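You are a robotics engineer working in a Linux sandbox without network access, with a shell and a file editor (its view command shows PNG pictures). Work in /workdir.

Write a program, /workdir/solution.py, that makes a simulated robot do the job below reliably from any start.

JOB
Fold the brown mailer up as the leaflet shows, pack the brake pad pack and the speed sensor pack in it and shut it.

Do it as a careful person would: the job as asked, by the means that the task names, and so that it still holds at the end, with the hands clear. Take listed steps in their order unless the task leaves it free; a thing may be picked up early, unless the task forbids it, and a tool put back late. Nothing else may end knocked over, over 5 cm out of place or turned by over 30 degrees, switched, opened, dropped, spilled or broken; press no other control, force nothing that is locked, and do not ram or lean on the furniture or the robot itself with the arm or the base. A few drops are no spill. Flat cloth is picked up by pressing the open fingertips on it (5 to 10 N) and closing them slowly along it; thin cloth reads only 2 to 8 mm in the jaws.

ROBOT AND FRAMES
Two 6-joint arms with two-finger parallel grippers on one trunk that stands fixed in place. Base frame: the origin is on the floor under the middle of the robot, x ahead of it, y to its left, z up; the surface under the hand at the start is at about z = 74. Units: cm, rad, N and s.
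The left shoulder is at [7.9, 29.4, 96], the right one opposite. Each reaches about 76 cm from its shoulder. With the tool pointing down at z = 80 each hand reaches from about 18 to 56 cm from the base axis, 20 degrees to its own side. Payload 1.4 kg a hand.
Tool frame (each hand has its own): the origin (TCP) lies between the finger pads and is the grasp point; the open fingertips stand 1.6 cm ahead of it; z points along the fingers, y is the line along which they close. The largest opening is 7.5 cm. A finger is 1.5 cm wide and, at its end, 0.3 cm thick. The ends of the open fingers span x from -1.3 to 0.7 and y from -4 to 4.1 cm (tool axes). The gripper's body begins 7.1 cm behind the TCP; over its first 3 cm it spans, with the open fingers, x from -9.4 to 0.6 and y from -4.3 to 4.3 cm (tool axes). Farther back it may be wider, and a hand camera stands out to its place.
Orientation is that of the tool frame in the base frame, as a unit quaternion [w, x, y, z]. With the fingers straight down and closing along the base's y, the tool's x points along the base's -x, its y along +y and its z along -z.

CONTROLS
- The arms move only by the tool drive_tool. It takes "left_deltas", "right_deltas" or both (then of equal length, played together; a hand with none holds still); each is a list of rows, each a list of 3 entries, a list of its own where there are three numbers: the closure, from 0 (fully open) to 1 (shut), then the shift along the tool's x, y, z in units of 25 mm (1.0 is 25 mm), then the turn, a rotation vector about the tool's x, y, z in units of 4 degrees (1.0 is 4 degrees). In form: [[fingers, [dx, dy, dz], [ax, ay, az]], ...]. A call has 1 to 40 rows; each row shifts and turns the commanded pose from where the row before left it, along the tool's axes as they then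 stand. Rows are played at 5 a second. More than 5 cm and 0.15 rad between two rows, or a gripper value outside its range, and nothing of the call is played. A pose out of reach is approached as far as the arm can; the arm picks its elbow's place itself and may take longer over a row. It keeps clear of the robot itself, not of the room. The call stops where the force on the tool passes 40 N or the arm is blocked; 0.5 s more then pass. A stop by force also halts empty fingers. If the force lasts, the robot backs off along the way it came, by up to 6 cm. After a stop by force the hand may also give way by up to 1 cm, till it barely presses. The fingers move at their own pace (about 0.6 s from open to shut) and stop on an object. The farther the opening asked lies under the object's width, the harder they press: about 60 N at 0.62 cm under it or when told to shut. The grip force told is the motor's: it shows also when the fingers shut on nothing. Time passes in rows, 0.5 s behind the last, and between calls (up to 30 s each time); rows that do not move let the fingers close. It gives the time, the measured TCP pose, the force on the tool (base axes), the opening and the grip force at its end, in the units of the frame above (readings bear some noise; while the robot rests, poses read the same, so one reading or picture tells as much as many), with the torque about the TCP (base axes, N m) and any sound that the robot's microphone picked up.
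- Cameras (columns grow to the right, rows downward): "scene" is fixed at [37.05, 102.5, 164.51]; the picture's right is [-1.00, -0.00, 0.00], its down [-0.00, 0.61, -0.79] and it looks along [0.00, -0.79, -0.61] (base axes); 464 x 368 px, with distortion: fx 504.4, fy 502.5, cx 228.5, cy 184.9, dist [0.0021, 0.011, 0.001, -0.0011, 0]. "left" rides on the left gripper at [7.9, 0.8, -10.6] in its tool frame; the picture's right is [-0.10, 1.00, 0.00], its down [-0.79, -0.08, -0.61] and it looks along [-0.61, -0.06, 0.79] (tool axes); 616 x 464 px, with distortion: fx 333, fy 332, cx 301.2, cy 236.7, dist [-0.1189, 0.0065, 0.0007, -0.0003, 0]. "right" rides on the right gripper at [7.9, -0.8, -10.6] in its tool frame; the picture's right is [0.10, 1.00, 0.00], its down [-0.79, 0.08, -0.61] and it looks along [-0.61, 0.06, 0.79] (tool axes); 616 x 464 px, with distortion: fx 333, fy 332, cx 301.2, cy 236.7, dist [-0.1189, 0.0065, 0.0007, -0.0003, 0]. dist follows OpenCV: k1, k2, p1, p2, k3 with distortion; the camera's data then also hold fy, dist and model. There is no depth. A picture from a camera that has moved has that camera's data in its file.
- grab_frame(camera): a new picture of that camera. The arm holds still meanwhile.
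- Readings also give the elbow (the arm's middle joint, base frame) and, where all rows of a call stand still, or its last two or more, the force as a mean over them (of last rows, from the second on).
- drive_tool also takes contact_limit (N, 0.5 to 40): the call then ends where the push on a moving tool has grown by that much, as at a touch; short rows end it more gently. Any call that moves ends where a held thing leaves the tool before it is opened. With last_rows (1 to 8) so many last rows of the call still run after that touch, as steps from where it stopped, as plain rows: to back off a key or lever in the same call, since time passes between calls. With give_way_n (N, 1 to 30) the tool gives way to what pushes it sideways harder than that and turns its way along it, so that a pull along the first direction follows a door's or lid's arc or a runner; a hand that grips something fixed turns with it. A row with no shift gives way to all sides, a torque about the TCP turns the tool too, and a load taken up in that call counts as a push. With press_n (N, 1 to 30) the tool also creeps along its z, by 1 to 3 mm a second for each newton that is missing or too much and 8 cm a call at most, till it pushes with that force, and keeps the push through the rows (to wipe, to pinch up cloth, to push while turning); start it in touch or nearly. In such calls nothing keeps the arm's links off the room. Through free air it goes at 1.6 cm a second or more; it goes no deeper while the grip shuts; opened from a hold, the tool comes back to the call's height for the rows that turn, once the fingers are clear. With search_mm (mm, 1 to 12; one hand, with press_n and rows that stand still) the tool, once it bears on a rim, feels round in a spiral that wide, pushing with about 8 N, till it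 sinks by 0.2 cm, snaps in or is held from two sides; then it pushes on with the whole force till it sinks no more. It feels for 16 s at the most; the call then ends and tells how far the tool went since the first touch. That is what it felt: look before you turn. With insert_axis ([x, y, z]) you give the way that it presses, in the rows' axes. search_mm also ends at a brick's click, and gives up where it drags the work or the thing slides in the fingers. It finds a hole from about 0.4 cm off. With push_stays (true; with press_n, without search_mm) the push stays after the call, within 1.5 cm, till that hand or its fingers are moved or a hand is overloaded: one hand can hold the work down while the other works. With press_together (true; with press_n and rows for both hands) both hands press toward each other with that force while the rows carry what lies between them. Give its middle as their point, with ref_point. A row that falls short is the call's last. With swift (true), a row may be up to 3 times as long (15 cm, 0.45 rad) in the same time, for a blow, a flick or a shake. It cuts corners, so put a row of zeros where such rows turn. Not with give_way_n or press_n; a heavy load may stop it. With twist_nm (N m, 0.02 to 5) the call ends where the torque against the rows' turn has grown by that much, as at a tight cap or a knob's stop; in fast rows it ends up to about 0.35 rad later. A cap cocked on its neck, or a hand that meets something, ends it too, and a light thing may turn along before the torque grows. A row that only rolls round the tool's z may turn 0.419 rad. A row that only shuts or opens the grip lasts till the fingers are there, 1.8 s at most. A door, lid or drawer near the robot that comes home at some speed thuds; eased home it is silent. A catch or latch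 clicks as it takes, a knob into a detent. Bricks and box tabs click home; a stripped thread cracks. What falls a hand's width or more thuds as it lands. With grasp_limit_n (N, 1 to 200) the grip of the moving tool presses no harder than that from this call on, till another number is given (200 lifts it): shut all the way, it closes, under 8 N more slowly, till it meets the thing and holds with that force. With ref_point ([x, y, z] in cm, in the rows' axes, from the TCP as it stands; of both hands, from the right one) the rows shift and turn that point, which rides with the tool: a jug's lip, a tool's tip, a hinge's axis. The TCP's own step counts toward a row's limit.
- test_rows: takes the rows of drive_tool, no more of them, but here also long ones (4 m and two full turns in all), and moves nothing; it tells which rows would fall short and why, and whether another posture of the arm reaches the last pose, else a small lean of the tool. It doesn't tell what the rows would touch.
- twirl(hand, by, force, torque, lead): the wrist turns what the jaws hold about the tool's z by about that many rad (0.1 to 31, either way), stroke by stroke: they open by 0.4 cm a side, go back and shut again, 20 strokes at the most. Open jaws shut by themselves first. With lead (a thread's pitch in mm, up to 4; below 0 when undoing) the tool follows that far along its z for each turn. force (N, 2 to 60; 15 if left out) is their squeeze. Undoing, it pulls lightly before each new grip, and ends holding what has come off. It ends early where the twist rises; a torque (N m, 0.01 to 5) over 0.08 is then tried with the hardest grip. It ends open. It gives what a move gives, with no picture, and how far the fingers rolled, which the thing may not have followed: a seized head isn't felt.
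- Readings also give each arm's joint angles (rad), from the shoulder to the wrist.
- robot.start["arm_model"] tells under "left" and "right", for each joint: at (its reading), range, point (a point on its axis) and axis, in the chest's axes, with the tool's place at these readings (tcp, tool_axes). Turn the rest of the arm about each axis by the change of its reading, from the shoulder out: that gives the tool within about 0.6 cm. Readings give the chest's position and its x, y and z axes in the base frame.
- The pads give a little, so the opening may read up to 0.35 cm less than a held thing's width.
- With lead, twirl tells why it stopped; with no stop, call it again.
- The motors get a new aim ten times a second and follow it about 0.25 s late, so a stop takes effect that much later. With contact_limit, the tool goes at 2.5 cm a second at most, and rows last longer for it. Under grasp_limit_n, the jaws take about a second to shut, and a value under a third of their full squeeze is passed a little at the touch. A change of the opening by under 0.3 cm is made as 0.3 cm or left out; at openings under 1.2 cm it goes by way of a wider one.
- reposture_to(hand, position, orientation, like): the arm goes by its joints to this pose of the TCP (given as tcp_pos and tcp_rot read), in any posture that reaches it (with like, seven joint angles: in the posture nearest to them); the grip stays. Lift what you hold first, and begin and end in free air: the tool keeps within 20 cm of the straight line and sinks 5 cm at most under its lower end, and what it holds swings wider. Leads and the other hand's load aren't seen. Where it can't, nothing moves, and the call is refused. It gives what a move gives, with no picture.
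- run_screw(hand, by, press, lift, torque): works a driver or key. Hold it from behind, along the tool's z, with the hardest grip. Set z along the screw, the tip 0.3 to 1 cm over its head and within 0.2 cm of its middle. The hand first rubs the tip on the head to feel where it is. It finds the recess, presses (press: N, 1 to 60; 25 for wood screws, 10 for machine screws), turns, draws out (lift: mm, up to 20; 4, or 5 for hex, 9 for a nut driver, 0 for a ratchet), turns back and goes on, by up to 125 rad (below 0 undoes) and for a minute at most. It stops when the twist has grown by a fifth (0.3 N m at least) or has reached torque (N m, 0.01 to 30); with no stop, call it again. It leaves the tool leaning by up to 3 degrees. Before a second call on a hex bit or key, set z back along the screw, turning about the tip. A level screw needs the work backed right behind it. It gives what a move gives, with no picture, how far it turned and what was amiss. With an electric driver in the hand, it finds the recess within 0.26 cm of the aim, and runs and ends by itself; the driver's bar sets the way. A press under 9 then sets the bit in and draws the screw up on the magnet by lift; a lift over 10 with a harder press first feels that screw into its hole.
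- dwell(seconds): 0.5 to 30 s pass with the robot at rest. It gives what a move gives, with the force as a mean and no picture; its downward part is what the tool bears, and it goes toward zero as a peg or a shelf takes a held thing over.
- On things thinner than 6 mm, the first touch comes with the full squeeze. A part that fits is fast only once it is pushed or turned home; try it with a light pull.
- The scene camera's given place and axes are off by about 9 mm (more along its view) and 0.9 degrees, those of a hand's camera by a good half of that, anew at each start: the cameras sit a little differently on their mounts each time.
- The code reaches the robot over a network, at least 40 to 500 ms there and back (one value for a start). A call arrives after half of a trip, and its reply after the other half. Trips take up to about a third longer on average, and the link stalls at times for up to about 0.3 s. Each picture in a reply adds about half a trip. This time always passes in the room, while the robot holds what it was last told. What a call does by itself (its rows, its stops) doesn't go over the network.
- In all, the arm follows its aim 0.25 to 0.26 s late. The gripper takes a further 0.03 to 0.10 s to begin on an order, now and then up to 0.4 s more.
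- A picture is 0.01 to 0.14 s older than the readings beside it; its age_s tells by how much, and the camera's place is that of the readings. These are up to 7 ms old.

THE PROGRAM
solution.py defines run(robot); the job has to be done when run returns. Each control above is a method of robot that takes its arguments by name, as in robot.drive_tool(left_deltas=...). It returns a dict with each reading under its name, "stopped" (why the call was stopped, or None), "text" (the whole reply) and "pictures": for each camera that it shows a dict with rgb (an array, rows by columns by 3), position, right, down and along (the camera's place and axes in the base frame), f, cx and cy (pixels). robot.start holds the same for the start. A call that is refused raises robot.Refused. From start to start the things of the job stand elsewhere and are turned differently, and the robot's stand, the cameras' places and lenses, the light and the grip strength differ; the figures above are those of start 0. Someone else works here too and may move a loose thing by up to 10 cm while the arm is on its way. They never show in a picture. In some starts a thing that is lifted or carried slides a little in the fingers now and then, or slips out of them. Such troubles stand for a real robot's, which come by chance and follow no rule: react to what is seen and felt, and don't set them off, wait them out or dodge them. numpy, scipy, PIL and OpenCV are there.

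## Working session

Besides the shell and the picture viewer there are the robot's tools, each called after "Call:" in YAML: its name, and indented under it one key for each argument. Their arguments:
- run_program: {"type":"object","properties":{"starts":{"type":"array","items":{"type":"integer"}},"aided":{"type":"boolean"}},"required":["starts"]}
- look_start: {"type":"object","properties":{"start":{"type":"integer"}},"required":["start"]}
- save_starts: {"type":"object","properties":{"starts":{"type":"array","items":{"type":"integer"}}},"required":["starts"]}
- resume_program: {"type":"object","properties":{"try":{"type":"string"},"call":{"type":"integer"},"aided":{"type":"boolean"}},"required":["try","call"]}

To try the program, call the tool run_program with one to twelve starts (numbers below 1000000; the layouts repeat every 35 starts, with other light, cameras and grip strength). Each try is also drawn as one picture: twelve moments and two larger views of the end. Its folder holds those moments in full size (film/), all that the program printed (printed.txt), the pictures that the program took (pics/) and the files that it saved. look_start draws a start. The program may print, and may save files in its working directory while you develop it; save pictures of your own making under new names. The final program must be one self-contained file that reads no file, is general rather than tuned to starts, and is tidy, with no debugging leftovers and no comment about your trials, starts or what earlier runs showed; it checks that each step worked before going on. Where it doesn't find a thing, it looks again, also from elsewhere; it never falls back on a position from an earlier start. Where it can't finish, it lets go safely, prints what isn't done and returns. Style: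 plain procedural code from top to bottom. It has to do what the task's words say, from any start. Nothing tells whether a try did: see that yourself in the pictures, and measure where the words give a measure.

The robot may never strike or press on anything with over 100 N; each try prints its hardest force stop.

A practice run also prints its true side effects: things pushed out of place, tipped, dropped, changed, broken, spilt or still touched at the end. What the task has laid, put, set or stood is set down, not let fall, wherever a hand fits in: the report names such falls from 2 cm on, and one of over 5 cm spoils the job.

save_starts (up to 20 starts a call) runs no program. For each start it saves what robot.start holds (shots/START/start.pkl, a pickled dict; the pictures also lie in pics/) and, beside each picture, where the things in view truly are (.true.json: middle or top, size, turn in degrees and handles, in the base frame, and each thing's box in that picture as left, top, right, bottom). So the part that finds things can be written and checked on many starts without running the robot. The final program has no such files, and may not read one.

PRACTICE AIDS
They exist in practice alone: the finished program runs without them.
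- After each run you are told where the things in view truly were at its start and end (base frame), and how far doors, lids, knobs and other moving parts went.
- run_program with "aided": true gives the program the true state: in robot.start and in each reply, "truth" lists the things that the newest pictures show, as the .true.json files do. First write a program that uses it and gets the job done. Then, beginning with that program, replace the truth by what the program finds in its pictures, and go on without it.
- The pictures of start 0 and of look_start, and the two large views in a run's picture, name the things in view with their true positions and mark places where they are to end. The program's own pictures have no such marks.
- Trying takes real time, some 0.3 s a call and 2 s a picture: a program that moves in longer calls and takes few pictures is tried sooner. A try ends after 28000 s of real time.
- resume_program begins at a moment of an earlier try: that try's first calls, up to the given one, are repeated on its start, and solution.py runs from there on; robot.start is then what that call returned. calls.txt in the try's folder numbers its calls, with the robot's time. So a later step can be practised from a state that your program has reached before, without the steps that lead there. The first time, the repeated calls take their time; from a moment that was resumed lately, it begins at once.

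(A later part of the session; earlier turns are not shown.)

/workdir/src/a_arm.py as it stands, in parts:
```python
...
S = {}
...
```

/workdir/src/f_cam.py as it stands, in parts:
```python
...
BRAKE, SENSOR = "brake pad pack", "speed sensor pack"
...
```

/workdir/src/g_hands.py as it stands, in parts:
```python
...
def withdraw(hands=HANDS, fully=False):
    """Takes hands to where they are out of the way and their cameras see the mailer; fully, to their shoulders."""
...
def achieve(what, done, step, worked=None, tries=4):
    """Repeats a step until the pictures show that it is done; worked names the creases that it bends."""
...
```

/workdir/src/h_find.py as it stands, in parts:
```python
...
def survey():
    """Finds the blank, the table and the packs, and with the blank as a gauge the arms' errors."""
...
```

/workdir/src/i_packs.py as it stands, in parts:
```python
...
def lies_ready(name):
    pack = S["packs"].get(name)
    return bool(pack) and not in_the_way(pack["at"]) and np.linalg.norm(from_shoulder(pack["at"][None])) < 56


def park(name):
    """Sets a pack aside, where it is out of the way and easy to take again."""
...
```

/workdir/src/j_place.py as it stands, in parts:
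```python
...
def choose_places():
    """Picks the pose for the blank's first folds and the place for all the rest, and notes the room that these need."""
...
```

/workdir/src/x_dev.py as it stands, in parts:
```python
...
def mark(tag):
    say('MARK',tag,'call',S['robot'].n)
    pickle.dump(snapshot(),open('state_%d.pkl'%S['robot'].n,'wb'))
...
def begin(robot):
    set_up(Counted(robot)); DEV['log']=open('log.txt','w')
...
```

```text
truly, parts that move: brown mailer tuck flap turns from 90 (shut) to 0 (open) degrees: -0 at the start, -0.9 to 143.1 on the way, 88.2 at the end; brown mailer back wall turns from 90 (shut) to 0 (open) degrees: -0 at the start, -0 to 134.2 on the way, 91 at the end; brown mailer right lid wing turns from 90 (shut) to 0 (open) degrees: 0 at the start, 0 to 164.4 on the way, 92.5 at the end; brown mailer lid turns from 90 (shut) to 0 (open) degrees: -0 at the start, -2.6 to 91.5 on the way, 91.4 at the end; brown mailer left back ear turns from 90 (shut) to 0 (open) degrees: 0 at the start, 0 to 157.5 on the way, 89.5 at the end; brown mailer left outer wall turns from 90 (shut) to 0 (open) degrees: -0 at the start, -0.5 to 90.5 on the way, 89.6 at the end; brown mailer right back ear turns from 90 (shut) to 0 (open) degrees: 0 at the start, 0 to 172 on the way, 89.5 at the end; brown mailer left lid wing turns from 90 (shut) to 0 (open) degrees: 0 at the start, 0 to 164.4 on the way, 93 at the end
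fold the back ear: the hands need more room for this
fold the front ear: the hands need more room for this
fold the back ear: the hands need more room for this
raise a side wall: the hands need more room for this
lock a side wall: the hands need more room for this
lock a side wall: the right hand was held up
lock a side wall: the hands need more room for this
fold a wing: the hands need more room for this
fold a wing: the hands need more room for this

start 3036: the program ran to its end; ended at 1783 s after 923 calls; force stops 0; side effects: none; picture: runs/177_start3036/film.png
truly, at the start (base frame, cm): brown mailer middle [29.2, 34.9, 74.1], turned 25.0 degrees; brake pad pack middle [0.6, 47.2, 74.8], turned 32.0 degrees; brown mailer inside top [29.0, 35.3, 74.3], turned 25.0 degrees; speed sensor pack middle [57.5, 17.6, 74.8], turned 101.0 degrees; brown mailer front wall middle [32.8, 27.2, 74.1], turned to 0.0 degrees (shut 90.0, open 0.0); brown mailer back wall middle [25.5, 42.6, 74.1], turned to -0.0 degrees (shut 90.0, open 0.0); brown mailer left outer wall middle [18.1, 29.6, 74.1], turned to -0.0 degrees (shut 90.0, open 0.0); brown mailer left front ear middle [22.4, 22.4, 74.1], turned to -0.0 degrees (shut 90.0, open 0.0); brown mailer left back ear middle [15.2, 37.6, 74.1], turned to 0.0 degrees (shut 90.0, open 0.0); brown mailer left wall top middle [15.2, 28.2, 74.1], turned to 0.0 degrees (shut 90.0, open 0.0); brown mailer right outer wall middle [40.2, 40.2, 74.1], turned to -0.0 degrees (shut 90.0, open 0.0); brown mailer left inner wall middle [12.3, 26.9, 74.1], turned to 0.0 degrees (shut 90.0, open 0.0); brown mailer right front ear middle [43.1, 32.2, 74.1], turned to -0.0 degrees (shut 90.0, open 0.0); brown mailer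 right back ear middle [35.9, 47.4, 74.1], turned to 0.0 degrees (shut 90.0, open 0.0); brown mailer lid middle [21.9, 50.2, 74.1], turned to -0.0 degrees (shut 90.0, open 0.0); brown mailer right wall top middle [43.1, 41.5, 74.1], turned to 0.0 degrees (shut 90.0, open 0.0)
truly, at the end (base frame, cm): brown mailer left wall top middle [43.5, 34.5, 80.0], turned to 80.7 degrees (shut 90.0, open 0.0); brown mailer left lid wing middle [43.0, 33.6, 77.6], turned to 93.6 degrees (shut 90.0, open 0.0); brown mailer lid middle [38.5, 26.9, 79.7], turned to 91.2 degrees (shut 90.0, open 0.0); brown mailer left inner wall middle [43.3, 34.1, 77.2], turned to 98.4 degrees (shut 90.0, open 0.0); brown mailer left outer wall middle [43.7, 34.7, 77.1], turned to 89.6 degrees (shut 90.0, open 0.0); brown mailer front wall middle [33.8, 30.1, 77.0], turned to 89.5 degrees (shut 90.0, open 0.0); brown mailer back wall middle [43.2, 23.8, 77.1], turned to 91.0 degrees (shut 90.0, open 0.0); brown mailer right wall top middle [33.5, 19.5, 80.0], turned to 81.7 degrees (shut 90.0, open 0.0); brown mailer right lid wing middle [34.0, 20.2, 77.6], turned to 92.9 degrees (shut 90.0, open 0.0); brown mailer right outer wall middle [33.3, 19.2, 77.1], turned to 89.6 degrees (shut 90.0, open 0.0); leaflet middle [57.9, 57.9, 87.3], turned -52.0 degrees
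truly, parts that move: brown mailer front wall turns from 90 (shut) to 0 (open) degrees: 0 at the start, -11 to 148.1 on the way, 89.5 at the end; brown mailer back wall turns from 90 (shut) to 0 (open) degrees: -0 at the start, -0 to 134.8 on the way, 91 at the end; brown mailer left outer wall turns from 90 (shut) to 0 (open) degrees: -0 at the start, -1.1 to 90.5 on the way, 89.6 at the end; brown mailer left front ear turns from 90 (shut) to 0 (open) degrees: -0 at the start, -27.8 to 165.5 on the way, 89.5 at the end; brown mailer left back ear turns from 90 (shut) to 0 (open) degrees: 0 at the start, 0 to 152.7 on the way, 89.5 at the end; brown mailer left wall top turns from 90 (shut) to 0 (open) degrees: 0 at the start, 0 to 99.6 on the way, 80.7 at the end; brown mailer right outer wall turns from 90 (shut) to 0 (open) degrees: -0 at the start, -7.9 to 91.2 on the way, 89.6 at the end; brown mailer left inner wall turns from 90 (shut) to 0 (open) degrees: 0 at the start, 0 to 109.4 on the way, 98.4 at the end
fold the back ear: the hands need more room for this
fold the front ear: the hands need more room for this
fold the back ear: the hands need more room for this
fold the front ear: the hands need more room for this
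raise a side wall: the hands need more room for this
lock a side wall: the hands need more room for this
crease the tuck: the hands need more room for this
fold a wing: the hands need more room for this

start 3043: the program ran to its end; ended at 1873 s after 925 calls; force stops 1, the hardest at 40 N; side effects: none; picture: runs/177_start3043/film.png
truly, at the start (base frame, cm): brown mailer middle [26.2, 26.5, 74.1], turned -27.0 degrees; brake pad pack middle [23.5, 59.7, 74.8], turned 145.0 degrees; brown mailer inside top [26.4, 26.9, 74.3], turned -27.0 degrees; speed sensor pack middle [51.4, 31.2, 74.8], turned 0.0 degrees; brown mailer right front ear middle [32.6, 13.8, 74.1], turned to -0.0 degrees (shut 90.0, open 0.0); brown mailer front wall middle [22.3, 18.9, 74.1], turned to 0.0 degrees (shut 90.0, open 0.0); brown mailer left lid wing middle [24.7, 46.4, 74.1], turned to 0.0 degrees (shut 90.0, open 0.0); brown mailer right outer wall middle [37.1, 21.0, 74.1], turned to -0.0 degrees (shut 90.0, open 0.0); brown mailer right wall top middle [40.0, 19.5, 74.1], turned to 0.0 degrees (shut 90.0, open 0.0); brown mailer right inner wall middle [42.8, 18.1, 74.1], turned to 0.0 degrees (shut 90.0, open 0.0); brown mailer left back ear middle [19.7, 39.2, 74.1], turned to 0.0 degrees (shut 90.0, open 0.0); brown mailer tuck flap middle [37.5, 48.8, 74.1], turned to -0.0 degrees (shut 90.0, open 0.0); brown mailer left front ear middle [12.1, 24.2, 74.1], turned to -0.0 degrees (shut 90.0, open 0.0); brown mailer lid middle [33.8, 41.7, 74.1], turned to -0.0 degrees (shut 90.0, open 0.0); leaflet middle [51.6, 61.9, 87.3], turned -52.0 degrees; brown mailer left inner wall middle [9.5, 35.0, 74.1], turned to 0.0 degrees (shut 90.0, open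 0.0)
truly, at the end (base frame, cm): brown mailer middle [44.0, 25.3, 74.1], turned -138.0 degrees; brown mailer front wall middle [40.2, 29.5, 77.0], turned to 89.4 degrees (shut 90.0, open 0.0); brown mailer tuck flap middle [40.4, 29.3, 76.9], turned to 88.2 degrees (shut 90.0, open 0.0); brown mailer lid middle [44.1, 25.3, 79.7], turned to 91.4 degrees (shut 90.0, open 0.0); brown mailer left wall top middle [50.7, 31.4, 80.0], turned to 81.3 degrees (shut 90.0, open 0.0); brown mailer left inner wall middle [50.4, 31.1, 77.2], turned to 97.9 degrees (shut 90.0, open 0.0); brown mailer right wall top middle [37.3, 19.3, 80.0], turned to 81.7 degrees (shut 90.0, open 0.0); brown mailer left outer wall middle [51.0, 31.6, 77.1], turned to 89.6 degrees (shut 90.0, open 0.0); brown mailer right lid wing middle [38.1, 19.9, 77.6], turned to 93.7 degrees (shut 90.0, open 0.0); brown mailer right inner wall middle [37.6, 19.5, 77.2], turned to 97.5 degrees (shut 90.0, open 0.0); brown mailer right outer wall middle [37.1, 19.1, 77.1], turned to 89.6 degrees (shut 90.0, open 0.0); brown mailer back wall middle [47.8, 21.2, 77.1], turned to 91.0 degrees (shut 90.0, open 0.0); leaflet middle [51.6, 61.9, 87.3], turned -52.0 degrees
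truly, parts that move: brown mailer right front ear turns from 90 (shut) to 0 (open) degrees: -0 at the start, -23.5 to 172 on the way, 89.5 at the end; brown mailer front wall turns from 90 (shut) to 0 (open) degrees: 0 at the start, -10.6 to 146.6 on the way, 89.4 at the end; brown mailer left lid wing turns from 90 (shut) to 0 (open) degrees: 0 at the start, 0 to 163.7 on the way, 92.7 at the end; brown mailer right outer wall turns from 90 (shut) to 0 (open) degrees: -0 at the start, -1.1 to 91.8 on the way, 89.6 at the end; brown mailer right wall top turns from 90 (shut) to 0 (open) degrees: 0 at the start, -0.8 to 98.8 on the way, 81.7 at the end; brown mailer right inner wall turns from 90 (shut) to 0 (open) degrees: 0 at the start, 0 to 109.8 on the way, 97.5 at the end; brown mailer left back ear turns from 90 (shut) to 0 (open) degrees: 0 at the start, -0.1 to 160 on the way, 89.5 at the end; brown mailer tuck flap turns from 90 (shut) to 0 (open) degrees: -0 at the start, -0 to 141.6 on the way, 88.2 at the end
set the speed sensor pack aside: the left hand was held up
fold the back ear: the hands need more room for this
fold the front ear: the hands need more room for this
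fold the back ear: the hands need more room for this
raise a side wall: the hands need more room for this
lock a side wall: the hands need more room for this
crease the tuck: the hands need more room for this
fold a wing: the hands need more room for this

start 3014: the program ran to its end; ended at 1703 s after 803 calls; force stops 0; side effects: none; picture: runs/177_start3014/film.png
truly, at the start (base frame, cm): brown mailer middle [45.1, -20.3, 74.1], turned 153.0 degrees; brake pad pack middle [61.9, -4.9, 74.8], turned -6.0 degrees; brown mailer inside top [45.0, -20.6, 74.3], turned 153.0 degrees; speed sensor pack middle [31.7, -59.2, 74.8], turned -96.0 degrees; brown mailer tuck flap middle [33.9, -42.5, 74.1], turned to -0.0 degrees (shut 90.0, open 0.0); brown mailer right lid wing middle [28.2, -30.8, 74.1], turned to 0.0 degrees (shut 90.0, open 0.0); brown mailer lid middle [37.5, -35.4, 74.1], turned to -0.0 degrees (shut 90.0, open 0.0); brown mailer left lid wing middle [46.7, -40.1, 74.1], turned to 0.0 degrees (shut 90.0, open 0.0); brown mailer right back ear middle [31.1, -22.6, 74.1], turned to 0.0 degrees (shut 90.0, open 0.0); brown mailer back wall middle [41.3, -27.9, 74.1], turned to -0.0 degrees (shut 90.0, open 0.0)
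truly, at the end (base frame, cm): brown mailer right wall top middle [44.4, -14.7, 80.0], turned to 82.7 degrees (shut 90.0, open 0.0); brown mailer left wall top middle [43.7, 3.3, 80.0], turned to 80.7 degrees (shut 90.0, open 0.0); brown mailer right outer wall middle [44.4, -15.0, 77.1], turned to 89.6 degrees (shut 90.0, open 0.0); brown mailer right lid wing middle [44.4, -13.8, 77.6], turned to 92.1 degrees (shut 90.0, open 0.0); brown mailer right inner wall middle [44.4, -14.3, 77.2], turned to 96.5 degrees (shut 90.0, open 0.0); brown mailer left outer wall middle [43.7, 3.6, 77.1], turned to 89.6 degrees (shut 90.0, open 0.0); brown mailer left lid wing middle [43.8, 2.5, 77.6], turned to 89.9 degrees (shut 90.0, open 0.0); brown mailer left inner wall middle [43.7, 2.9, 77.2], turned to 98.5 degrees (shut 90.0, open 0.0); brown mailer lid middle [44.1, -5.7, 79.7], turned to 91.4 degrees (shut 90.0, open 0.0); brown mailer front wall middle [38.4, -5.9, 77.0], turned to 89.4 degrees (shut 90.0, open 0.0); brown mailer tuck flap middle [38.7, -5.9, 76.9], turned to 88.2 degrees (shut 90.0, open 0.0); brown mailer back wall middle [49.6, -5.5, 77.1], turned to 91.0 degrees (shut 90.0, open 0.0); leaflet middle [70.9, -52.5, 87.3], turned -142.0 degrees
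truly, parts that move: brown mailer tuck flap turns from 90 (shut) to 0 (open) degrees: -0 at the start, -0 to 139.1 on the way, 88.2 at the end; brown mailer right lid wing turns from 90 (shut) to 0 (open) degrees: 0 at the start, 0 to 162.4 on the way, 92.1 at the end; brown mailer lid turns from 90 (shut) to 0 (open) degrees: -0 at the start, -3.7 to 91.5 on the way, 91.4 at the end; brown mailer left lid wing turns from 90 (shut) to 0 (open) degrees: 0 at the start, 0 to 159.9 on the way, 89.9 at the end; brown mailer right back ear turns from 90 (shut) to 0 (open) degrees: 0 at the start, 0 to 157.9 on the way, 89.5 at the end; brown mailer back wall turns from 90 (shut) to 0 (open) degrees: -0 at the start, -0.1 to 131.7 on the way, 91 at the end; brown mailer right front ear turns from 90 (shut) to 0 (open) degrees: -0 at the start, -17.7 to 172 on the way, 89.5 at the end; brown mailer left back ear turns from 90 (shut) to 0 (open) degrees: 0 at the start, 0 to 151.8 on the way, 89.5 at the end
fold the back ear: the hands need more room for this

start 3018: the program ran to its end; ended at 1381 s after 750 calls; force stops 0; side effects: none; picture: runs/177_start3018/film.png
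truly, at the start (base frame, cm): brown mailer middle [48.6, 2.2, 74.1], turned -58.0 degrees; brake pad pack middle [48.8, 26.4, 74.8], turned 90.0 degrees; brown mailer inside top [49.0, 2.4, 74.3], turned -58.0 degrees; speed sensor pack middle [52.7, -37.0, 74.8], turned -38.0 degrees; brown mailer front wall middle [41.4, -2.3, 74.1], turned to 0.0 degrees (shut 90.0, open 0.0); brown mailer right front ear middle [47.5, -12.0, 74.1], turned to -0.0 degrees (shut 90.0, open 0.0); brown mailer left front ear middle [35.4, 7.5, 74.1], turned to -0.0 degrees (shut 90.0, open 0.0); brown mailer right outer wall middle [55.1, -8.2, 74.1], turned to -0.0 degrees (shut 90.0, open 0.0); folded riding shorts middle [53.8, 74.0, 76.4], turned -89.0 degrees; brown mailer right wall top middle [56.8, -10.9, 74.1], turned to 0.0 degrees (shut 90.0, open 0.0); folded riding shorts middle [53.1, 74.3, 74.8], turned -91.0 degrees; brown mailer right inner wall middle [58.5, -13.6, 74.1], turned to 0.0 degrees (shut 90.0, open 0.0); brown mailer left outer wall middle [42.2, 12.6, 74.1], turned to -0.0 degrees (shut 90.0, open 0.0); brown mailer left wall top middle [40.5, 15.4, 74.1], turned to 0.0 degrees (shut 90.0, open 0.0); brown mailer left inner wall middle [38.8, 18.1, 74.1], turned to 0.0 degrees (shut 90.0, open 0.0); brown mailer back wall middle [55.9, 6.7, 74.1], turned to -0.0 degrees (shut 90.0, open 0.0)
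truly, at the end (base frame, cm): brown mailer right wall top middle [44.9, -9.0, 80.0], turned to 82.0 degrees (shut 90.0, open 0.0); brown mailer left wall top middle [45.5, 9.1, 80.0], turned to 81.0 degrees (shut 90.0, open 0.0); brown mailer right outer wall middle [44.9, -9.3, 77.1], turned to 89.6 degrees (shut 90.0, open 0.0); brown mailer right lid wing middle [44.9, -8.2, 77.8], turned to 89.7 degrees (shut 90.0, open 0.0); brown mailer left outer wall middle [45.5, 9.4, 77.1], turned to 89.6 degrees (shut 90.0, open 0.0); brown mailer left lid wing middle [45.5, 8.2, 77.8], turned to 91.6 degrees (shut 90.0, open 0.0); brown mailer left inner wall middle [45.5, 8.7, 77.2], turned to 98.2 degrees (shut 90.0, open 0.0); brown mailer lid middle [45.3, 0.0, 80.0], turned to 88.9 degrees (shut 90.0, open 0.0); brown mailer tuck flap middle [39.8, 0.2, 77.4], turned to 90.6 degrees (shut 90.0, open 0.0); brown mailer front wall middle [39.5, 0.3, 77.0], turned to 89.4 degrees (shut 90.0, open 0.0); brown mailer back wall middle [50.8, -0.2, 77.1], turned to 91.0 degrees (shut 90.0, open 0.0)
truly, parts that move: brown mailer front wall turns from 90 (shut) to 0 (open) degrees: 0 at the start, -9.3 to 144.8 on the way, 89.4 at the end; brown mailer right front ear turns from 90 (shut) to 0 (open) degrees: -0 at the start, -18.6 to 172 on the way, 89.5 at the end; brown mailer left front ear turns from 90 (shut) to 0 (open) degrees: -0 at the start, -18.6 to 165 on the way, 89.5 at the end; brown mailer right outer wall turns from 90 (shut) to 0 (open) degrees: -0 at the start, -0.1 to 90.5 on the way, 89.6 at the end; brown mailer right wall top turns from 90 (shut) to 0 (open) degrees: 0 at the start, 0 to 99 on the way, 82 at the end; brown mailer right inner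 wall turns from 90 (shut) to 0 (open) degrees: 0 at the start, 0 to 110.1 on the way, 97.2 at the end; brown mailer left outer wall turns from 90 (shut) to 0 (open) degrees: -0 at the start, -1.4 to 90.4 on the way, 89.6 at the end; brown mailer left wall top turns from 90 (shut) to 0 (open) degrees: 0 at the start, 0 to 99.4 on the way, 81 at the end

start 3025: the program ran to its end; ended at 1574 s after 828 calls; force stops 0; side effects: none; picture: runs/177_start3025/film.png
truly, at the start (base frame, cm): brown mailer middle [37.4, -19.6, 74.1], turned -140.0 degrees; brake pad pack middle [56.8, 2.9, 74.8], turned 11.0 degrees; brown mailer inside top [37.6, -19.9, 74.3], turned -140.0 degrees; speed sensor pack middle [23.9, -45.9, 74.8], turned -55.0 degrees; brown mailer right back ear middle [34.0, -33.5, 74.1], turned to 0.0 degrees (shut 90.0, open 0.0); brown mailer right inner wall middle [23.1, -31.6, 74.1], turned to 0.0 degrees (shut 90.0, open 0.0); brown mailer right wall top middle [25.5, -29.6, 74.1], turned to 0.0 degrees (shut 90.0, open 0.0); brown mailer right lid wing middle [40.4, -39.3, 74.1], turned to 0.0 degrees (shut 90.0, open 0.0); brown mailer right outer wall middle [28.0, -27.5, 74.1], turned to -0.0 degrees (shut 90.0, open 0.0); brown mailer back wall middle [42.9, -26.2, 74.1], turned to -0.0 degrees (shut 90.0, open 0.0); brown mailer right front ear middle [23.2, -20.5, 74.1], turned to -0.0 degrees (shut 90.0, open 0.0); brown mailer lid middle [48.2, -32.6, 74.1], turned to -0.0 degrees (shut 90.0, open 0.0); brown mailer tuck flap middle [53.4, -38.8, 74.1], turned to -0.0 degrees (shut 90.0, open 0.0); brown mailer front wall middle [31.9, -13.1, 74.1], turned to 0.0 degrees (shut 90.0, open 0.0); brown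 mailer left lid wing middle [56.2, -26.1, 74.1], turned to 0.0 degrees (shut 90.0, open 0.0); brown mailer left back ear middle [51.6, -18.7, 74.1], turned to 0.0 degrees (shut 90.0, open 0.0)
truly, at the end (base frame, cm): brown mailer right wall top middle [42.2, -14.6, 80.0], turned to 83.5 degrees (shut 90.0, open 0.0); brown mailer right outer wall middle [42.2, -14.9, 77.1], turned to 89.6 degrees (shut 90.0, open 0.0); brown mailer right lid wing middle [42.2, -13.7, 77.6], turned to 92.7 degrees (shut 90.0, open 0.0); brown mailer right inner wall middle [42.1, -14.2, 77.2], turned to 95.7 degrees (shut 90.0, open 0.0); brown mailer left wall top middle [40.9, 3.4, 80.0], turned to 81.1 degrees (shut 90.0, open 0.0); brown mailer lid middle [41.6, -5.6, 79.7], turned to 91.4 degrees (shut 90.0, open 0.0); brown mailer left outer wall middle [40.8, 3.7, 77.1], turned to 89.6 degrees (shut 90.0, open 0.0); brown mailer left inner wall middle [40.9, 3.0, 77.2], turned to 98.1 degrees (shut 90.0, open 0.0); brown mailer left lid wing middle [41.0, 2.6, 77.6], turned to 90.0 degrees (shut 90.0, open 0.0); brown mailer front wall middle [35.9, -6.0, 77.0], turned to 89.4 degrees (shut 90.0, open 0.0); brown mailer tuck flap middle [36.2, -6.0, 76.9], turned to 88.2 degrees (shut 90.0, open 0.0); brown mailer back wall middle [47.1, -5.2, 77.1], turned to 91.0 degrees (shut 90.0, open 0.0); leaflet middle [65.2, -52.1, 87.3], turned -135.0 degrees
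truly, parts that move: brown mailer right back ear turns from 90 (shut) to 0 (open) degrees: 0 at the start, -0.1 to 148.8 on the way, 89.5 at the end; brown mailer right inner wall turns from 90 (shut) to 0 (open) degrees: 0 at the start, 0 to 110 on the way, 95.7 at the end; brown mailer right wall top turns from 90 (shut) to 0 (open) degrees: 0 at the start, 0 to 99 on the way, 83.5 at the end; brown mailer right lid wing turns from 90 (shut) to 0 (open) degrees: 0 at the start, 0 to 163.9 on the way, 92.7 at the end; brown mailer right outer wall turns from 90 (shut) to 0 (open) degrees: -0 at the start, -1.2 to 90.5 on the way, 89.6 at the end; brown mailer back wall turns from 90 (shut) to 0 (open) degrees: -0 at the start, -0 to 135 on the way, 91 at the end; brown mailer right front ear turns from 90 (shut) to 0 (open) degrees: -0 at the start, -21.6 to 167.9 on the way, 89.5 at the end; brown mailer lid turns from 90 (shut) to 0 (open) degrees: -0 at the start, -3.8 to 91.5 on the way, 91.4 at the end
set the brake pad pack aside: the right hand was held up
fold the back ear: the hands need more room for this
pack the speed sensor pack: the fingers did not close on the pack

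start 3037: the program ran to its end; ended at 1835 s after 894 calls; force stops 1, the hardest at 40 N; side effects: none; picture: runs/177_start3037/film.png
truly, at the start (base frame, cm): brown mailer middle [45.6, -26.8, 74.1], turned 140.0 degrees; brake pad pack middle [52.7, -5.6, 74.8], turned -168.0 degrees; brown mailer inside top [45.4, -27.2, 74.3], turned 140.0 degrees; speed sensor pack middle [14.5, -46.7, 74.8], turned -48.0 degrees; brown mailer right lid wing middle [26.7, -33.1, 74.1], turned to 0.0 degrees (shut 90.0, open 0.0); brown mailer right back ear middle [31.4, -25.8, 74.1], turned to 0.0 degrees (shut 90.0, open 0.0); brown mailer lid middle [34.7, -39.8, 74.1], turned to -0.0 degrees (shut 90.0, open 0.0); brown mailer tuck flap middle [29.5, -45.9, 74.1], turned to -0.0 degrees (shut 90.0, open 0.0); brown mailer back wall middle [40.1, -33.4, 74.1], turned to -0.0 degrees (shut 90.0, open 0.0); brown mailer right outer wall middle [36.3, -18.9, 74.1], turned to -0.0 degrees (shut 90.0, open 0.0); brown mailer right wall top middle [33.8, -16.8, 74.1], turned to 0.0 degrees (shut 90.0, open 0.0); brown mailer right inner wall middle [31.4, -14.8, 74.1], turned to 0.0 degrees (shut 90.0, open 0.0); brown mailer left lid wing middle [42.5, -46.5, 74.1], turned to 0.0 degrees (shut 90.0, open 0.0); brown mailer left back ear middle [48.9, -40.7, 74.1], turned to 0.0 degrees (shut 90.0, open 0.0); brown mailer right front ear middle [42.3, -13.0, 74.1], turned to -0.0 degrees (shut 90.0, open 0.0); brown mailer front wall middle [51.2, -20.4, 74.1], turned to 0.0 degrees (shut 90.0, open 0.0)
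truly, at the end (base frame, cm): brown mailer right wall top middle [41.8, -14.8, 80.0], turned to 83.1 degrees (shut 90.0, open 0.0); brown mailer right outer wall middle [41.8, -15.1, 77.1], turned to 89.6 degrees (shut 90.0, open 0.0); brown mailer right lid wing middle [41.9, -13.9, 77.7], turned to 92.0 degrees (shut 90.0, open 0.0); brown mailer right inner wall middle [41.9, -14.4, 77.2], turned to 96.2 degrees (shut 90.0, open 0.0); brown mailer left wall top middle [43.6, 3.2, 80.0], turned to 81.2 degrees (shut 90.0, open 0.0); brown mailer lid middle [42.8, -5.8, 79.8], turned to 90.3 degrees (shut 90.0, open 0.0); brown mailer left outer wall middle [43.6, 3.5, 77.1], turned to 89.6 degrees (shut 90.0, open 0.0); brown mailer left lid wing middle [43.5, 2.4, 77.7], turned to 88.9 degrees (shut 90.0, open 0.0); brown mailer left inner wall middle [43.6, 2.8, 77.2], turned to 98.0 degrees (shut 90.0, open 0.0); brown mailer tuck flap middle [37.4, -5.3, 77.1], turned to 89.3 degrees (shut 90.0, open 0.0); brown mailer front wall middle [37.1, -5.2, 77.0], turned to 89.4 degrees (shut 90.0, open 0.0); brown mailer back wall middle [48.3, -6.3, 77.1], turned to 91.0 degrees (shut 90.0, open 0.0); leaflet middle [51.6, -60.0, 87.3], turned -149.0 degrees
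truly, parts that move: brown mailer right lid wing turns from 90 (shut) to 0 (open) degrees: 0 at the start, 0 to 162.3 on the way, 92 at the end; brown mailer right back ear turns from 90 (shut) to 0 (open) degrees: 0 at the start, -0.3 to 154.6 on the way, 89.5 at the end; brown mailer lid turns from 90 (shut) to 0 (open) degrees: -0 at the start, -3.8 to 91.5 on the way, 90.3 at the end; brown mailer tuck flap turns from 90 (shut) to 0 (open) degrees: -0 at the start, -0 to 138 on the way, 89.3 at the end; brown mailer back wall turns from 90 (shut) to 0 (open) degrees: -0 at the start, -0.1 to 134.4 on the way, 91 at the end; brown mailer right outer wall turns from 90 (shut) to 0 (open) degrees: -0 at the start, -0.8 to 90.5 on the way, 89.6 at the end; brown mailer right wall top turns from 90 (shut) to 0 (open) degrees: 0 at the start, -0.1 to 98.8 on the way, 83.1 at the end; brown mailer right inner wall turns from 90 (shut) to 0 (open) degrees: 0 at the start, 0 to 108.1 on the way, 96.2 at the end
fold the back ear: the hands need more room for this
pack the speed sensor pack: the right hand was held up
pack the speed sensor pack: the pack has moved
pack the speed sensor pack: the right hand was held up
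fold a wing: the hands need more room for this

start 3042: the program ran to its end; ended at 1499 s after 693 calls; force stops 1, the hardest at 40 N; side effects: none; picture: runs/177_start3042/film.png
truly, at the start (base frame, cm): brown mailer middle [48.6, -1.2, 74.1], turned 154.0 degrees; brake pad pack middle [52.9, 29.2, 74.8], turned -109.0 degrees; brown mailer inside top [48.4, -1.6, 74.3], turned 154.0 degrees; speed sensor pack middle [37.3, -35.3, 74.8], turned 125.0 degrees; brown mailer right lid wing middle [31.9, -12.1, 74.1], turned to 0.0 degrees (shut 90.0, open 0.0); brown mailer right back ear middle [34.6, -3.8, 74.1], turned to 0.0 degrees (shut 90.0, open 0.0); brown mailer lid middle [41.3, -16.5, 74.1], turned to -0.0 degrees (shut 90.0, open 0.0); brown mailer tuck flap middle [37.8, -23.7, 74.1], turned to -0.0 degrees (shut 90.0, open 0.0); brown mailer back wall middle [44.9, -8.9, 74.1], turned to -0.0 degrees (shut 90.0, open 0.0); brown mailer right outer wall middle [37.6, 4.1, 74.1], turned to -0.0 degrees (shut 90.0, open 0.0); brown mailer right wall top middle [34.6, 5.5, 74.1], turned to 0.0 degrees (shut 90.0, open 0.0); brown mailer right inner wall middle [31.8, 6.9, 74.1], turned to 0.0 degrees (shut 90.0, open 0.0); brown mailer left lid wing middle [50.5, -21.0, 74.1], turned to 0.0 degrees (shut 90.0, open 0.0); brown mailer left back ear middle [55.3, -13.8, 74.1], turned to 0.0 degrees (shut 90.0, open 0.0); brown mailer right front ear middle [41.9, 11.3, 74.1], turned to -0.0 degrees (shut 90.0, open 0.0); brown mailer front wall middle [52.3, 6.5, 74.1], turned to 0.0 degrees (shut 90.0, open 0.0)
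truly, at the end (base frame, cm): brown mailer right wall top middle [41.2, -9.1, 80.0], turned to 81.7 degrees (shut 90.0, open 0.0); brown mailer left wall top middle [40.6, 8.9, 80.0], turned to 80.6 degrees (shut 90.0, open 0.0); brown mailer right outer wall middle [41.2, -9.5, 77.1], turned to 89.6 degrees (shut 90.0, open 0.0); brown mailer right lid wing middle [41.2, -8.2, 77.7], turned to 92.5 degrees (shut 90.0, open 0.0); brown mailer right inner wall middle [41.2, -8.8, 77.2], turned to 97.5 degrees (shut 90.0, open 0.0); brown mailer left outer wall middle [40.5, 9.2, 77.1], turned to 89.6 degrees (shut 90.0, open 0.0); brown mailer left lid wing middle [40.6, 8.0, 77.7], turned to 92.1 degrees (shut 90.0, open 0.0); brown mailer left inner wall middle [40.6, 8.5, 77.2], turned to 98.6 degrees (shut 90.0, open 0.0); brown mailer lid middle [40.9, -0.1, 79.8], turned to 90.2 degrees (shut 90.0, open 0.0); brown mailer tuck flap middle [35.5, -0.3, 77.2], turned to 89.4 degrees (shut 90.0, open 0.0); brown mailer front wall middle [35.2, -0.3, 77.0], turned to 89.4 degrees (shut 90.0, open 0.0); brown mailer back wall middle [46.5, 0.1, 77.1], turned to 91.0 degrees (shut 90.0, open 0.0)
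truly, parts that move: brown mailer right lid wing turns from 90 (shut) to 0 (open) degrees: 0 at the start, 0 to 162.4 on the way, 92.5 at the end; brown mailer right back ear turns from 90 (shut) to 0 (open) degrees: 0 at the start, -0.2 to 149.1 on the way, 89.5 at the end; brown mailer lid turns from 90 (shut) to 0 (open) degrees: -0 at the start, -3.4 to 91.5 on the way, 90.2 at the end; brown mailer tuck flap turns from 90 (shut) to 0 (open) degrees: -0 at the start, -1.4 to 137 on the way, 89.4 at the end; brown mailer back wall turns from 90 (shut) to 0 (open) degrees: -0 at the start, -0 to 135.5 on the way, 91 at the end; brown mailer right outer wall turns from 90 (shut) to 0 (open) degrees: -0 at the start, -1.1 to 90.5 on the way, 89.6 at the end; brown mailer right wall top turns from 90 (shut) to 0 (open) degrees: 0 at the start, -1.1 to 99 on the way, 81.7 at the end; brown mailer right inner wall turns from 90 (shut) to 0 (open) degrees: 0 at the start, 0 to 109 on the way, 97.5 at the end

start 3033: the program ran to its end; ended at 1426 s after 769 calls; force stops 1, the hardest at 40 N; side effects: none; picture: runs/177_start3033/film.png
truly, at the start (base frame, cm): brown mailer middle [34.4, -35.6, 74.1], turned -16.0 degrees; brake pad pack middle [58.7, -14.8, 74.8], turned 137.0 degrees; brown mailer inside top [34.6, -35.2, 74.3], turned -16.0 degrees; speed sensor pack middle [17.8, -55.2, 74.8], turned 125.0 degrees; brown mailer left outer wall middle [22.7, -32.2, 74.1], turned to -0.0 degrees (shut 90.0, open 0.0); brown mailer front wall middle [32.1, -43.8, 74.1], turned to 0.0 degrees (shut 90.0, open 0.0); brown mailer left front ear middle [21.1, -40.5, 74.1], turned to -0.0 degrees (shut 90.0, open 0.0); brown mailer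 left wall top middle [19.6, -31.3, 74.1], turned to 0.0 degrees (shut 90.0, open 0.0); brown mailer back wall middle [36.8, -27.3, 74.1], turned to -0.0 degrees (shut 90.0, open 0.0); brown mailer left back ear middle [25.7, -24.3, 74.1], turned to 0.0 degrees (shut 90.0, open 0.0); brown mailer left inner wall middle [16.5, -30.4, 74.1], turned to 0.0 degrees (shut 90.0, open 0.0); brown mailer right outer wall middle [46.2, -38.9, 74.1], turned to -0.0 degrees (shut 90.0, open 0.0); brown mailer right front ear middle [43.2, -46.8, 74.1], turned to -0.0 degrees (shut 90.0, open 0.0); brown mailer lid middle [39.1, -19.3, 74.1], turned to -0.0 degrees (shut 90.0, open 0.0); brown mailer left lid wing middle [29.2, -16.3, 74.1], turned to 0.0 degrees (shut 90.0, open 0.0); brown mailer right back ear middle [47.8, -30.6, 74.1], turned to 0.0 degrees (shut 90.0, open 0.0)
truly, at the end (base frame, cm): brown mailer right wall top middle [42.9, -15.3, 80.0], turned to 81.7 degrees (shut 90.0, open 0.0); brown mailer right outer wall middle [42.8, -15.6, 77.1], turned to 89.6 degrees (shut 90.0, open 0.0); brown mailer right lid wing middle [42.9, -14.4, 77.7], turned to 92.0 degrees (shut 90.0, open 0.0); brown mailer right inner wall middle [42.9, -14.9, 77.2], turned to 97.5 degrees (shut 90.0, open 0.0); brown mailer left wall top middle [43.7, 2.8, 80.0], turned to 81.6 degrees (shut 90.0, open 0.0); brown mailer lid middle [43.3, -6.2, 79.8], turned to 90.7 degrees (shut 90.0, open 0.0); brown mailer left outer wall middle [43.7, 3.1, 77.1], turned to 89.6 degrees (shut 90.0, open 0.0); brown mailer left lid wing middle [43.7, 1.9, 77.7], turned to 91.5 degrees (shut 90.0, open 0.0); brown mailer left inner wall middle [43.7, 2.4, 77.2], turned to 97.6 degrees (shut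 90.0, open 0.0); brown mailer tuck flap middle [37.9, -6.0, 77.1], turned to 88.9 degrees (shut 90.0, open 0.0); brown mailer front wall middle [37.6, -6.0, 77.0], turned to 89.4 degrees (shut 90.0, open 0.0); brown mailer back wall middle [48.9, -6.5, 77.1], turned to 90.9 degrees (shut 90.0, open 0.0); leaflet middle [55.8, -60.6, 87.3], turned -140.0 degrees
truly, parts that move: brown mailer left outer wall turns from 90 (shut) to 0 (open) degrees: -0 at the start, -1.4 to 90.5 on the way, 89.6 at the end; brown mailer front wall turns from 90 (shut) to 0 (open) degrees: 0 at the start, -10 to 147 on the way, 89.4 at the end; brown mailer left front ear turns from 90 (shut) to 0 (open) degrees: -0 at the start, -24.7 to 168.6 on the way, 89.5 at the end; brown mailer left wall top turns from 90 (shut) to 0 (open) degrees: 0 at the start, 0 to 99.4 on the way, 81.6 at the end; brown mailer back wall turns from 90 (shut) to 0 (open) degrees: -0 at the start, -0 to 135.4 on the way, 90.9 at the end; brown mailer left back ear turns from 90 (shut) to 0 (open) degrees: 0 at the start, -0.2 to 158.1 on the way, 89.5 at the end; brown mailer left inner wall turns from 90 (shut) to 0 (open) degrees: 0 at the start, 0 to 98.4 on the way, 97.6 at the end; brown mailer right outer wall turns from 90 (shut) to 0 (open) degrees: -0 at the start, -1.6 to 90.5 on the way, 89.6 at the end
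lock a side wall: the right hand was held up
lock a side wall: the right hand was held up

start 3017: the program ran to its end; ended at 1577 s after 733 calls; force stops 0; side effects: none; picture: runs/177_start3017/film.png
truly, at the start (base frame, cm): brown mailer middle [30.7, -22.2, 74.1], turned -129.0 degrees; brake pad pack middle [58.4, -17.5, 74.8], turned -28.0 degrees; brown mailer inside top [31.0, -22.4, 74.3], turned -129.0 degrees; speed sensor pack middle [24.6, -50.2, 74.8], turned -131.0 degrees; brown mailer right back ear middle [30.1, -36.4, 74.1], turned to 0.0 degrees (shut 90.0, open 0.0); brown mailer right lid wing middle [37.5, -40.9, 74.1], turned to 0.0 degrees (shut 90.0, open 0.0); brown mailer right outer wall middle [23.0, -31.7, 74.1], turned to -0.0 degrees (shut 90.0, open 0.0); brown mailer right wall top middle [21.0, -34.3, 74.1], turned to 0.0 degrees (shut 90.0, open 0.0); brown mailer right inner wall middle [19.0, -36.7, 74.1], turned to 0.0 degrees (shut 90.0, open 0.0); brown mailer back wall middle [37.4, -27.5, 74.1], turned to -0.0 degrees (shut 90.0, open 0.0); brown mailer lid middle [43.9, -32.8, 74.1], turned to -0.0 degrees (shut 90.0, open 0.0); brown mailer right front ear middle [16.9, -25.9, 74.1], turned to -0.0 degrees (shut 90.0, open 0.0); brown mailer tuck flap middle [50.2, -37.8, 74.1], turned to -0.0 degrees (shut 90.0, open 0.0); brown mailer front wall middle [24.0, -16.8, 74.1], turned to 0.0 degrees (shut 90.0, open 0.0); brown mailer left lid wing middle [50.4, -24.8, 74.1], turned to 0.0 degrees (shut 90.0, open 0.0); brown mailer left back ear middle [44.4, -18.5, 74.1], turned to 0.0 degrees (shut 90.0, open 0.0)
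truly, at the end (base frame, cm): brown mailer right wall top middle [43.6, -15.5, 80.0], turned to 82.7 degrees (shut 90.0, open 0.0); brown mailer right outer wall middle [43.5, -15.8, 77.1], turned to 89.6 degrees (shut 90.0, open 0.0); brown mailer right lid wing middle [43.6, -14.6, 77.7], turned to 91.2 degrees (shut 90.0, open 0.0); brown mailer right inner wall middle [43.6, -15.1, 77.2], turned to 96.5 degrees (shut 90.0, open 0.0); brown mailer left wall top middle [44.6, 2.5, 80.0], turned to 81.0 degrees (shut 90.0, open 0.0); brown mailer lid middle [44.1, -6.5, 79.8], turned to 90.3 degrees (shut 90.0, open 0.0); brown mailer left outer wall middle [44.6, 2.9, 77.1], turned to 89.6 degrees (shut 90.0, open 0.0); brown mailer tuck flap middle [38.7, -6.2, 77.1], turned to 89.3 degrees (shut 90.0, open 0.0); brown mailer left lid wing middle [44.6, 1.6, 77.7], turned to 92.2 degrees (shut 90.0, open 0.0); brown mailer left inner wall middle [44.6, 2.2, 77.2], turned to 98.2 degrees (shut 90.0, open 0.0); brown mailer front wall middle [38.4, -6.1, 77.0], turned to 89.4 degrees (shut 90.0, open 0.0); brown mailer back wall middle [49.7, -6.8, 77.1], turned to 91.0 degrees (shut 90.0, open 0.0); leaflet middle [67.4, -43.6, 87.3], turned -120.0 degrees
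truly, parts that move: brown mailer right back ear turns from 90 (shut) to 0 (open) degrees: 0 at the start, -0.1 to 154.9 on the way, 89.5 at the end; brown mailer right lid wing turns from 90 (shut) to 0 (open) degrees: 0 at the start, 0 to 160.6 on the way, 91.2 at the end; brown mailer right outer wall turns from 90 (shut) to 0 (open) degrees: -0 at the start, -1.7 to 90.5 on the way, 89.6 at the end; brown mailer right wall top turns from 90 (shut) to 0 (open) degrees: 0 at the start, 0 to 99.1 on the way, 82.7 at the end; brown mailer right inner wall turns from 90 (shut) to 0 (open) degrees: 0 at the start, 0 to 98.7 on the way, 96.5 at the end; brown mailer back wall turns from 90 (shut) to 0 (open) degrees: -0 at the start, -0 to 135.3 on the way, 91 at the end; brown mailer lid turns from 90 (shut) to 0 (open) degrees: -0 at the start, -3.6 to 91.5 on the way, 90.3 at the end; brown mailer right front ear turns from 90 (shut) to 0 (open) degrees: -0 at the start, -18.6 to 166.7 on the way, 89.5 at the end
```

View /workdir/runs/177_start3067/film.png

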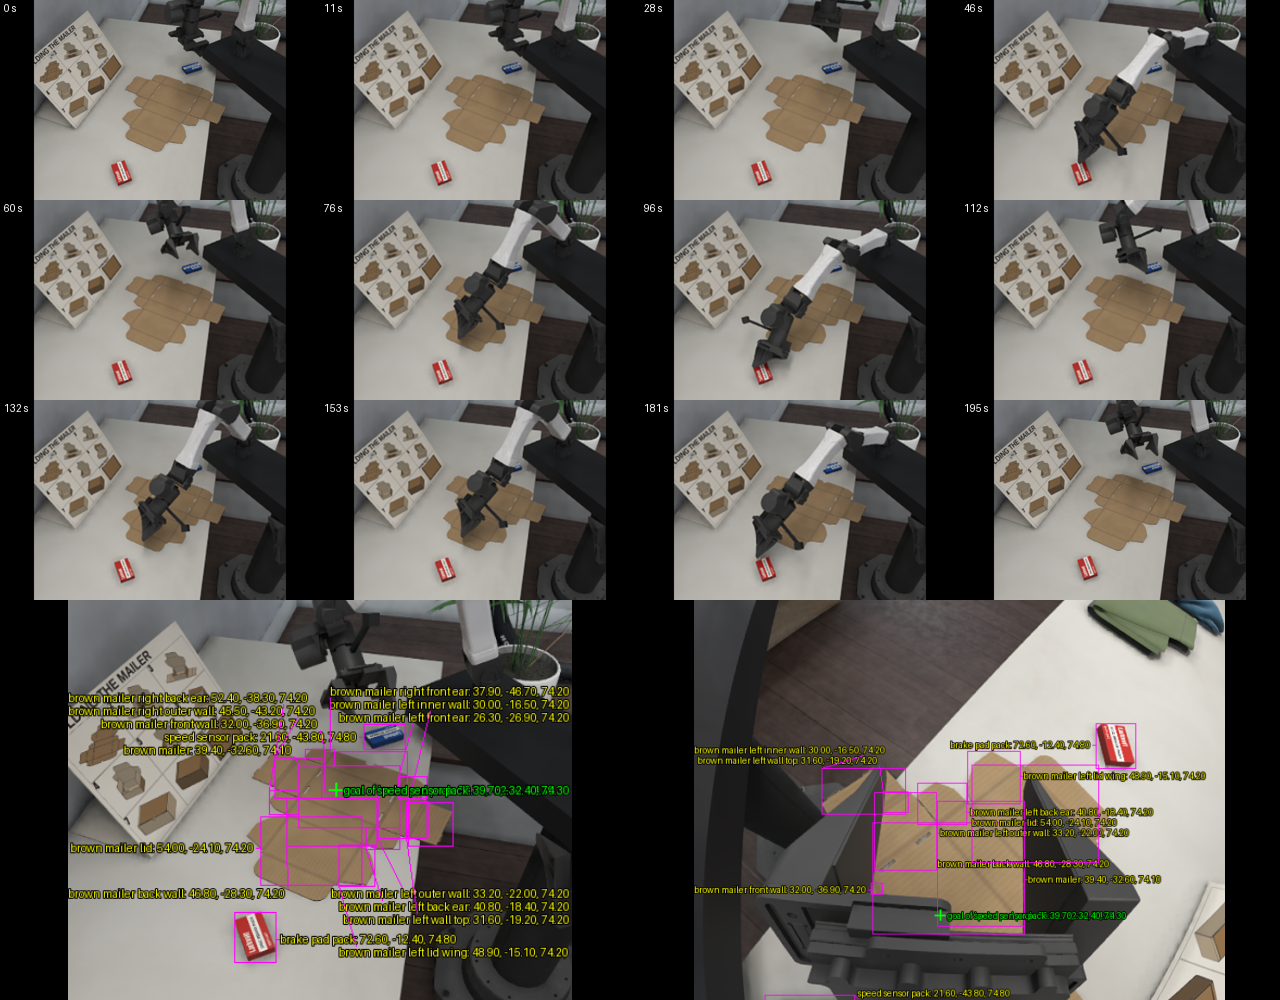

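```bash
cd /workdir && python3 chk.py 177; cat > exp.py <<'EOF'
def run(robot):
    begin(robot); survey(); choose_places(); withdraw(); mark('go')
    S.update(verbose=2)
    achieve("set aside", lambda: lies_ready(BRAKE), lambda: park(BRAKE), tries=3)
EOF
sh mk.sh; sed -n '/^def stop/,/^def let_go/p' src/a_arm.py | head -150; sed -n '/^def note_pack/,/^def look_round/p' src/h_find.py src/f_cam.py | head -70
```

```text
def stop(tip, R=np.eye(3), opening=0.0, force=(0, 0, 0), step=1.5, exact=0.0, **more):
    """A point on a hand's way: step is its pace there in cm a row, exact how near it has to come."""
    return dict(tip=np.asarray(tip, float), R=R, opening=opening, force=np.r_[force, 0, 0, 0.0][:6], step=step, exact=exact, **more)


def route_through(hand, way):
    route, last = [], stop(*pose_of(hand), opening=S[hand]["asked"], force=S[hand]["force"])
    for goal in way:
        swing = unspin(last["R"].T @ goal["R"])
        rows = max(np.linalg.norm(goal["tip"] - last["tip"]) / goal["step"], np.linalg.norm(swing) / min(0.13, 0.1 * goal["step"]),
                   np.linalg.norm(goal["force"] - last["force"]) / 3, abs(goal["opening"] - last["opening"]) / goal["step"] / 1.5)
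        rows = goal.get("rows", int(rows) + 1)
        for t in np.arange(1, rows + 1) / rows:
            tip, opening, force = [last[key] + (goal[key] - last[key]) * t for key in ("tip", "opening", "force")]
            R = last["R"] @ spin(swing * t)
            q, room = joints_for(hand, tip - TIP * R[:, 2], R)
            if room < -0.1:
                raise Hitch("a pose is out of the %s arm's reach" % hand)
            route.append((q, opening, force))
        last = goal
    return route


def move(hand, way):
    """Takes the fingertips along a way of stops. Says whether nothing stopped them."""
    first = 0
    for k, goal in enumerate(way):
        if goal["exact"] or goal.get("pause") or S.get('verbose',0)>1 or k == len(way) - 1:
            for _ in range(3):
                aims = against_friction(hand, route_through(hand, way[first:k + 1]))
                if play({hand: aims + aims[-1:] * int(goal.get("pause", 0) / 0.2)}):
                    break
                first += int(np.argmin([np.linalg.norm(pose_of(hand)[0] - s["tip"]) for s in way[first:k + 1]]))
                if not S["harmless"] or np.linalg.norm(pose_of(hand)[0] - way[first]["tip"]) > 3:
                    return False
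            if goal["exact"]:
                settle(hand, goal)
            dev_stop(hand, goal)
            if np.linalg.norm(pose_of(hand)[0] - goal["tip"]) > goal.get("near", 99):
                return False
            first = k + 1
    return True


def settle(hand, goal, tries=4):
    """Corrects each joint by what it still misses."""
    arm = S[hand]
    wanted = joints_for(hand, goal["tip"] - TIP * goal["R"][:, 2], goal["R"])[0]
    for _ in range(tries):
        if not goal["exact"] < np.linalg.norm(pose_of(hand)[0] - goal["tip"]) < goal.get("mend", 1.2):
            break
        miss = wanted - (arm["q"] - BACKLASH * arm["lag"])
        lead = np.copysign(drag(arm["q"], miss), miss)
        rest = arm["q"] + effort(hand, arm["q"], arm["force"])
        aim = np.where((arm["aim"] - rest) / lead > 0.4, arm["aim"] + miss, rest + miss + 0.8 * lead)
        aim = np.where(np.abs(miss) > [0.0012, 0.0015, 0.0015, 0.003, 0.004, 0.01], aim, arm["aim"])
        if not play({hand: [(within_limits(aim), arm["asked"])]}):
            break


def jaws(hand, opening, rows=2):
    play({hand: [(S[hand]["aim"], opening)] * rows})


def wait(seconds):
    take_readings(S["robot"].dwell(seconds=seconds))
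def note_pack(name, views):
    """Notes where a pack lies, if one of some views shows it well; else it counts as lost."""
    sight = min([sight_pack(name, view) for view in views], key=lambda sight: sight["miss"], default={"miss": 99})
    S["packs"].pop(name, None)
    if sight["miss"] < 0.8:
        S["packs"][name] = sight
    return name in S["packs"]


def patches(name, view):
    """The places on the table's level where a view shows a small patch of a pack's colour."""
    count, labels = cv2.connectedComponents(grown(view["paints"][name], 7).astype(np.uint8))
    spreads = [on_level(view, np.argwhere(view["paints"][name] & (labels == k))[:, ::-1], TABLE + 1) for k in range(1, count)]
    return [places.mean(0) for places in sorted(spreads, key=len, reverse=True) if len(places) > 10 and places.std(0).max() < 4.5]


def seek_pack(name, views):
    """Finds a pack in some views, or by a close look at the patches of its colour in them and in the scene picture."""
    if note_pack(name, views):
        return True
    withdraw()
    tried = []
    for place in [place for view in [scene_view()] + views for place in patches(name, view)]:
        if len(tried) < 5 and S["inside"][cell(place)] > -15 and all(np.linalg.norm(place - other) > 7 for other in tried):
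            way = [stop(to_mailer(place), opening=JAW)]
            plan = best_plan(way, overlooks(way[0]["tip"]))
            if plan:
                tried.append(place)
                travel(plan["hand"], in_room(plan, way)[0])
                if note_pack(name, [look(plan["hand"])]):
                    return True
    return False


SWEEPS = ((-0.8, -0.05, 0.7), (-0.45, 0.3, 1.0, 1.7))


def survey():
    """Finds the blank, the table and the packs, and with the blank as a gauge the arms' errors."""
    views, unknown = [], S["spread"]
    for hand in HANDS:
        swing_in(hand)
    for headings in SWEEPS:
        views += look_round(headings)
        S["box"], match = find_blank(views)
        S["spread"] = unknown
        if match > 0.35 and track(views, stir=2.5):
            for hand in HANDS:
                fit_fingers(hand, [view for view in views if view["hand"] == hand])
            views = [developed(view) for view in views]
            map_table(views)
            if all([seek_pack(name, views) for name in PACKS]):
                return
        S["box"] = np.array([200.0, 0, 0])
    raise Hitch("could not find the mailer and both packs")


# ---------------------------------------------------------------- cameras

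BRAKE, SENSOR = "brake pad pack", "speed sensor pack"
PACKS = {BRAKE: np.array([7.5, 4.8, 1.7]), SENSOR: np.array([8.5, 4.5, 1.7])}


def project(view, points):
    d = (np.asarray(points, float) - view["p"]) @ view["R"]
    depth = np.maximum(d[..., 2], 1e-3)
    x, y = d[..., 0] / depth, d[..., 1] / depth
    k1, k2, p1, p2 = view["dist"][:4]
    r2 = np.minimum(x * x + y * y, 2.6)
    k = 1 + k1 * r2 + k2 * r2 * r2
```

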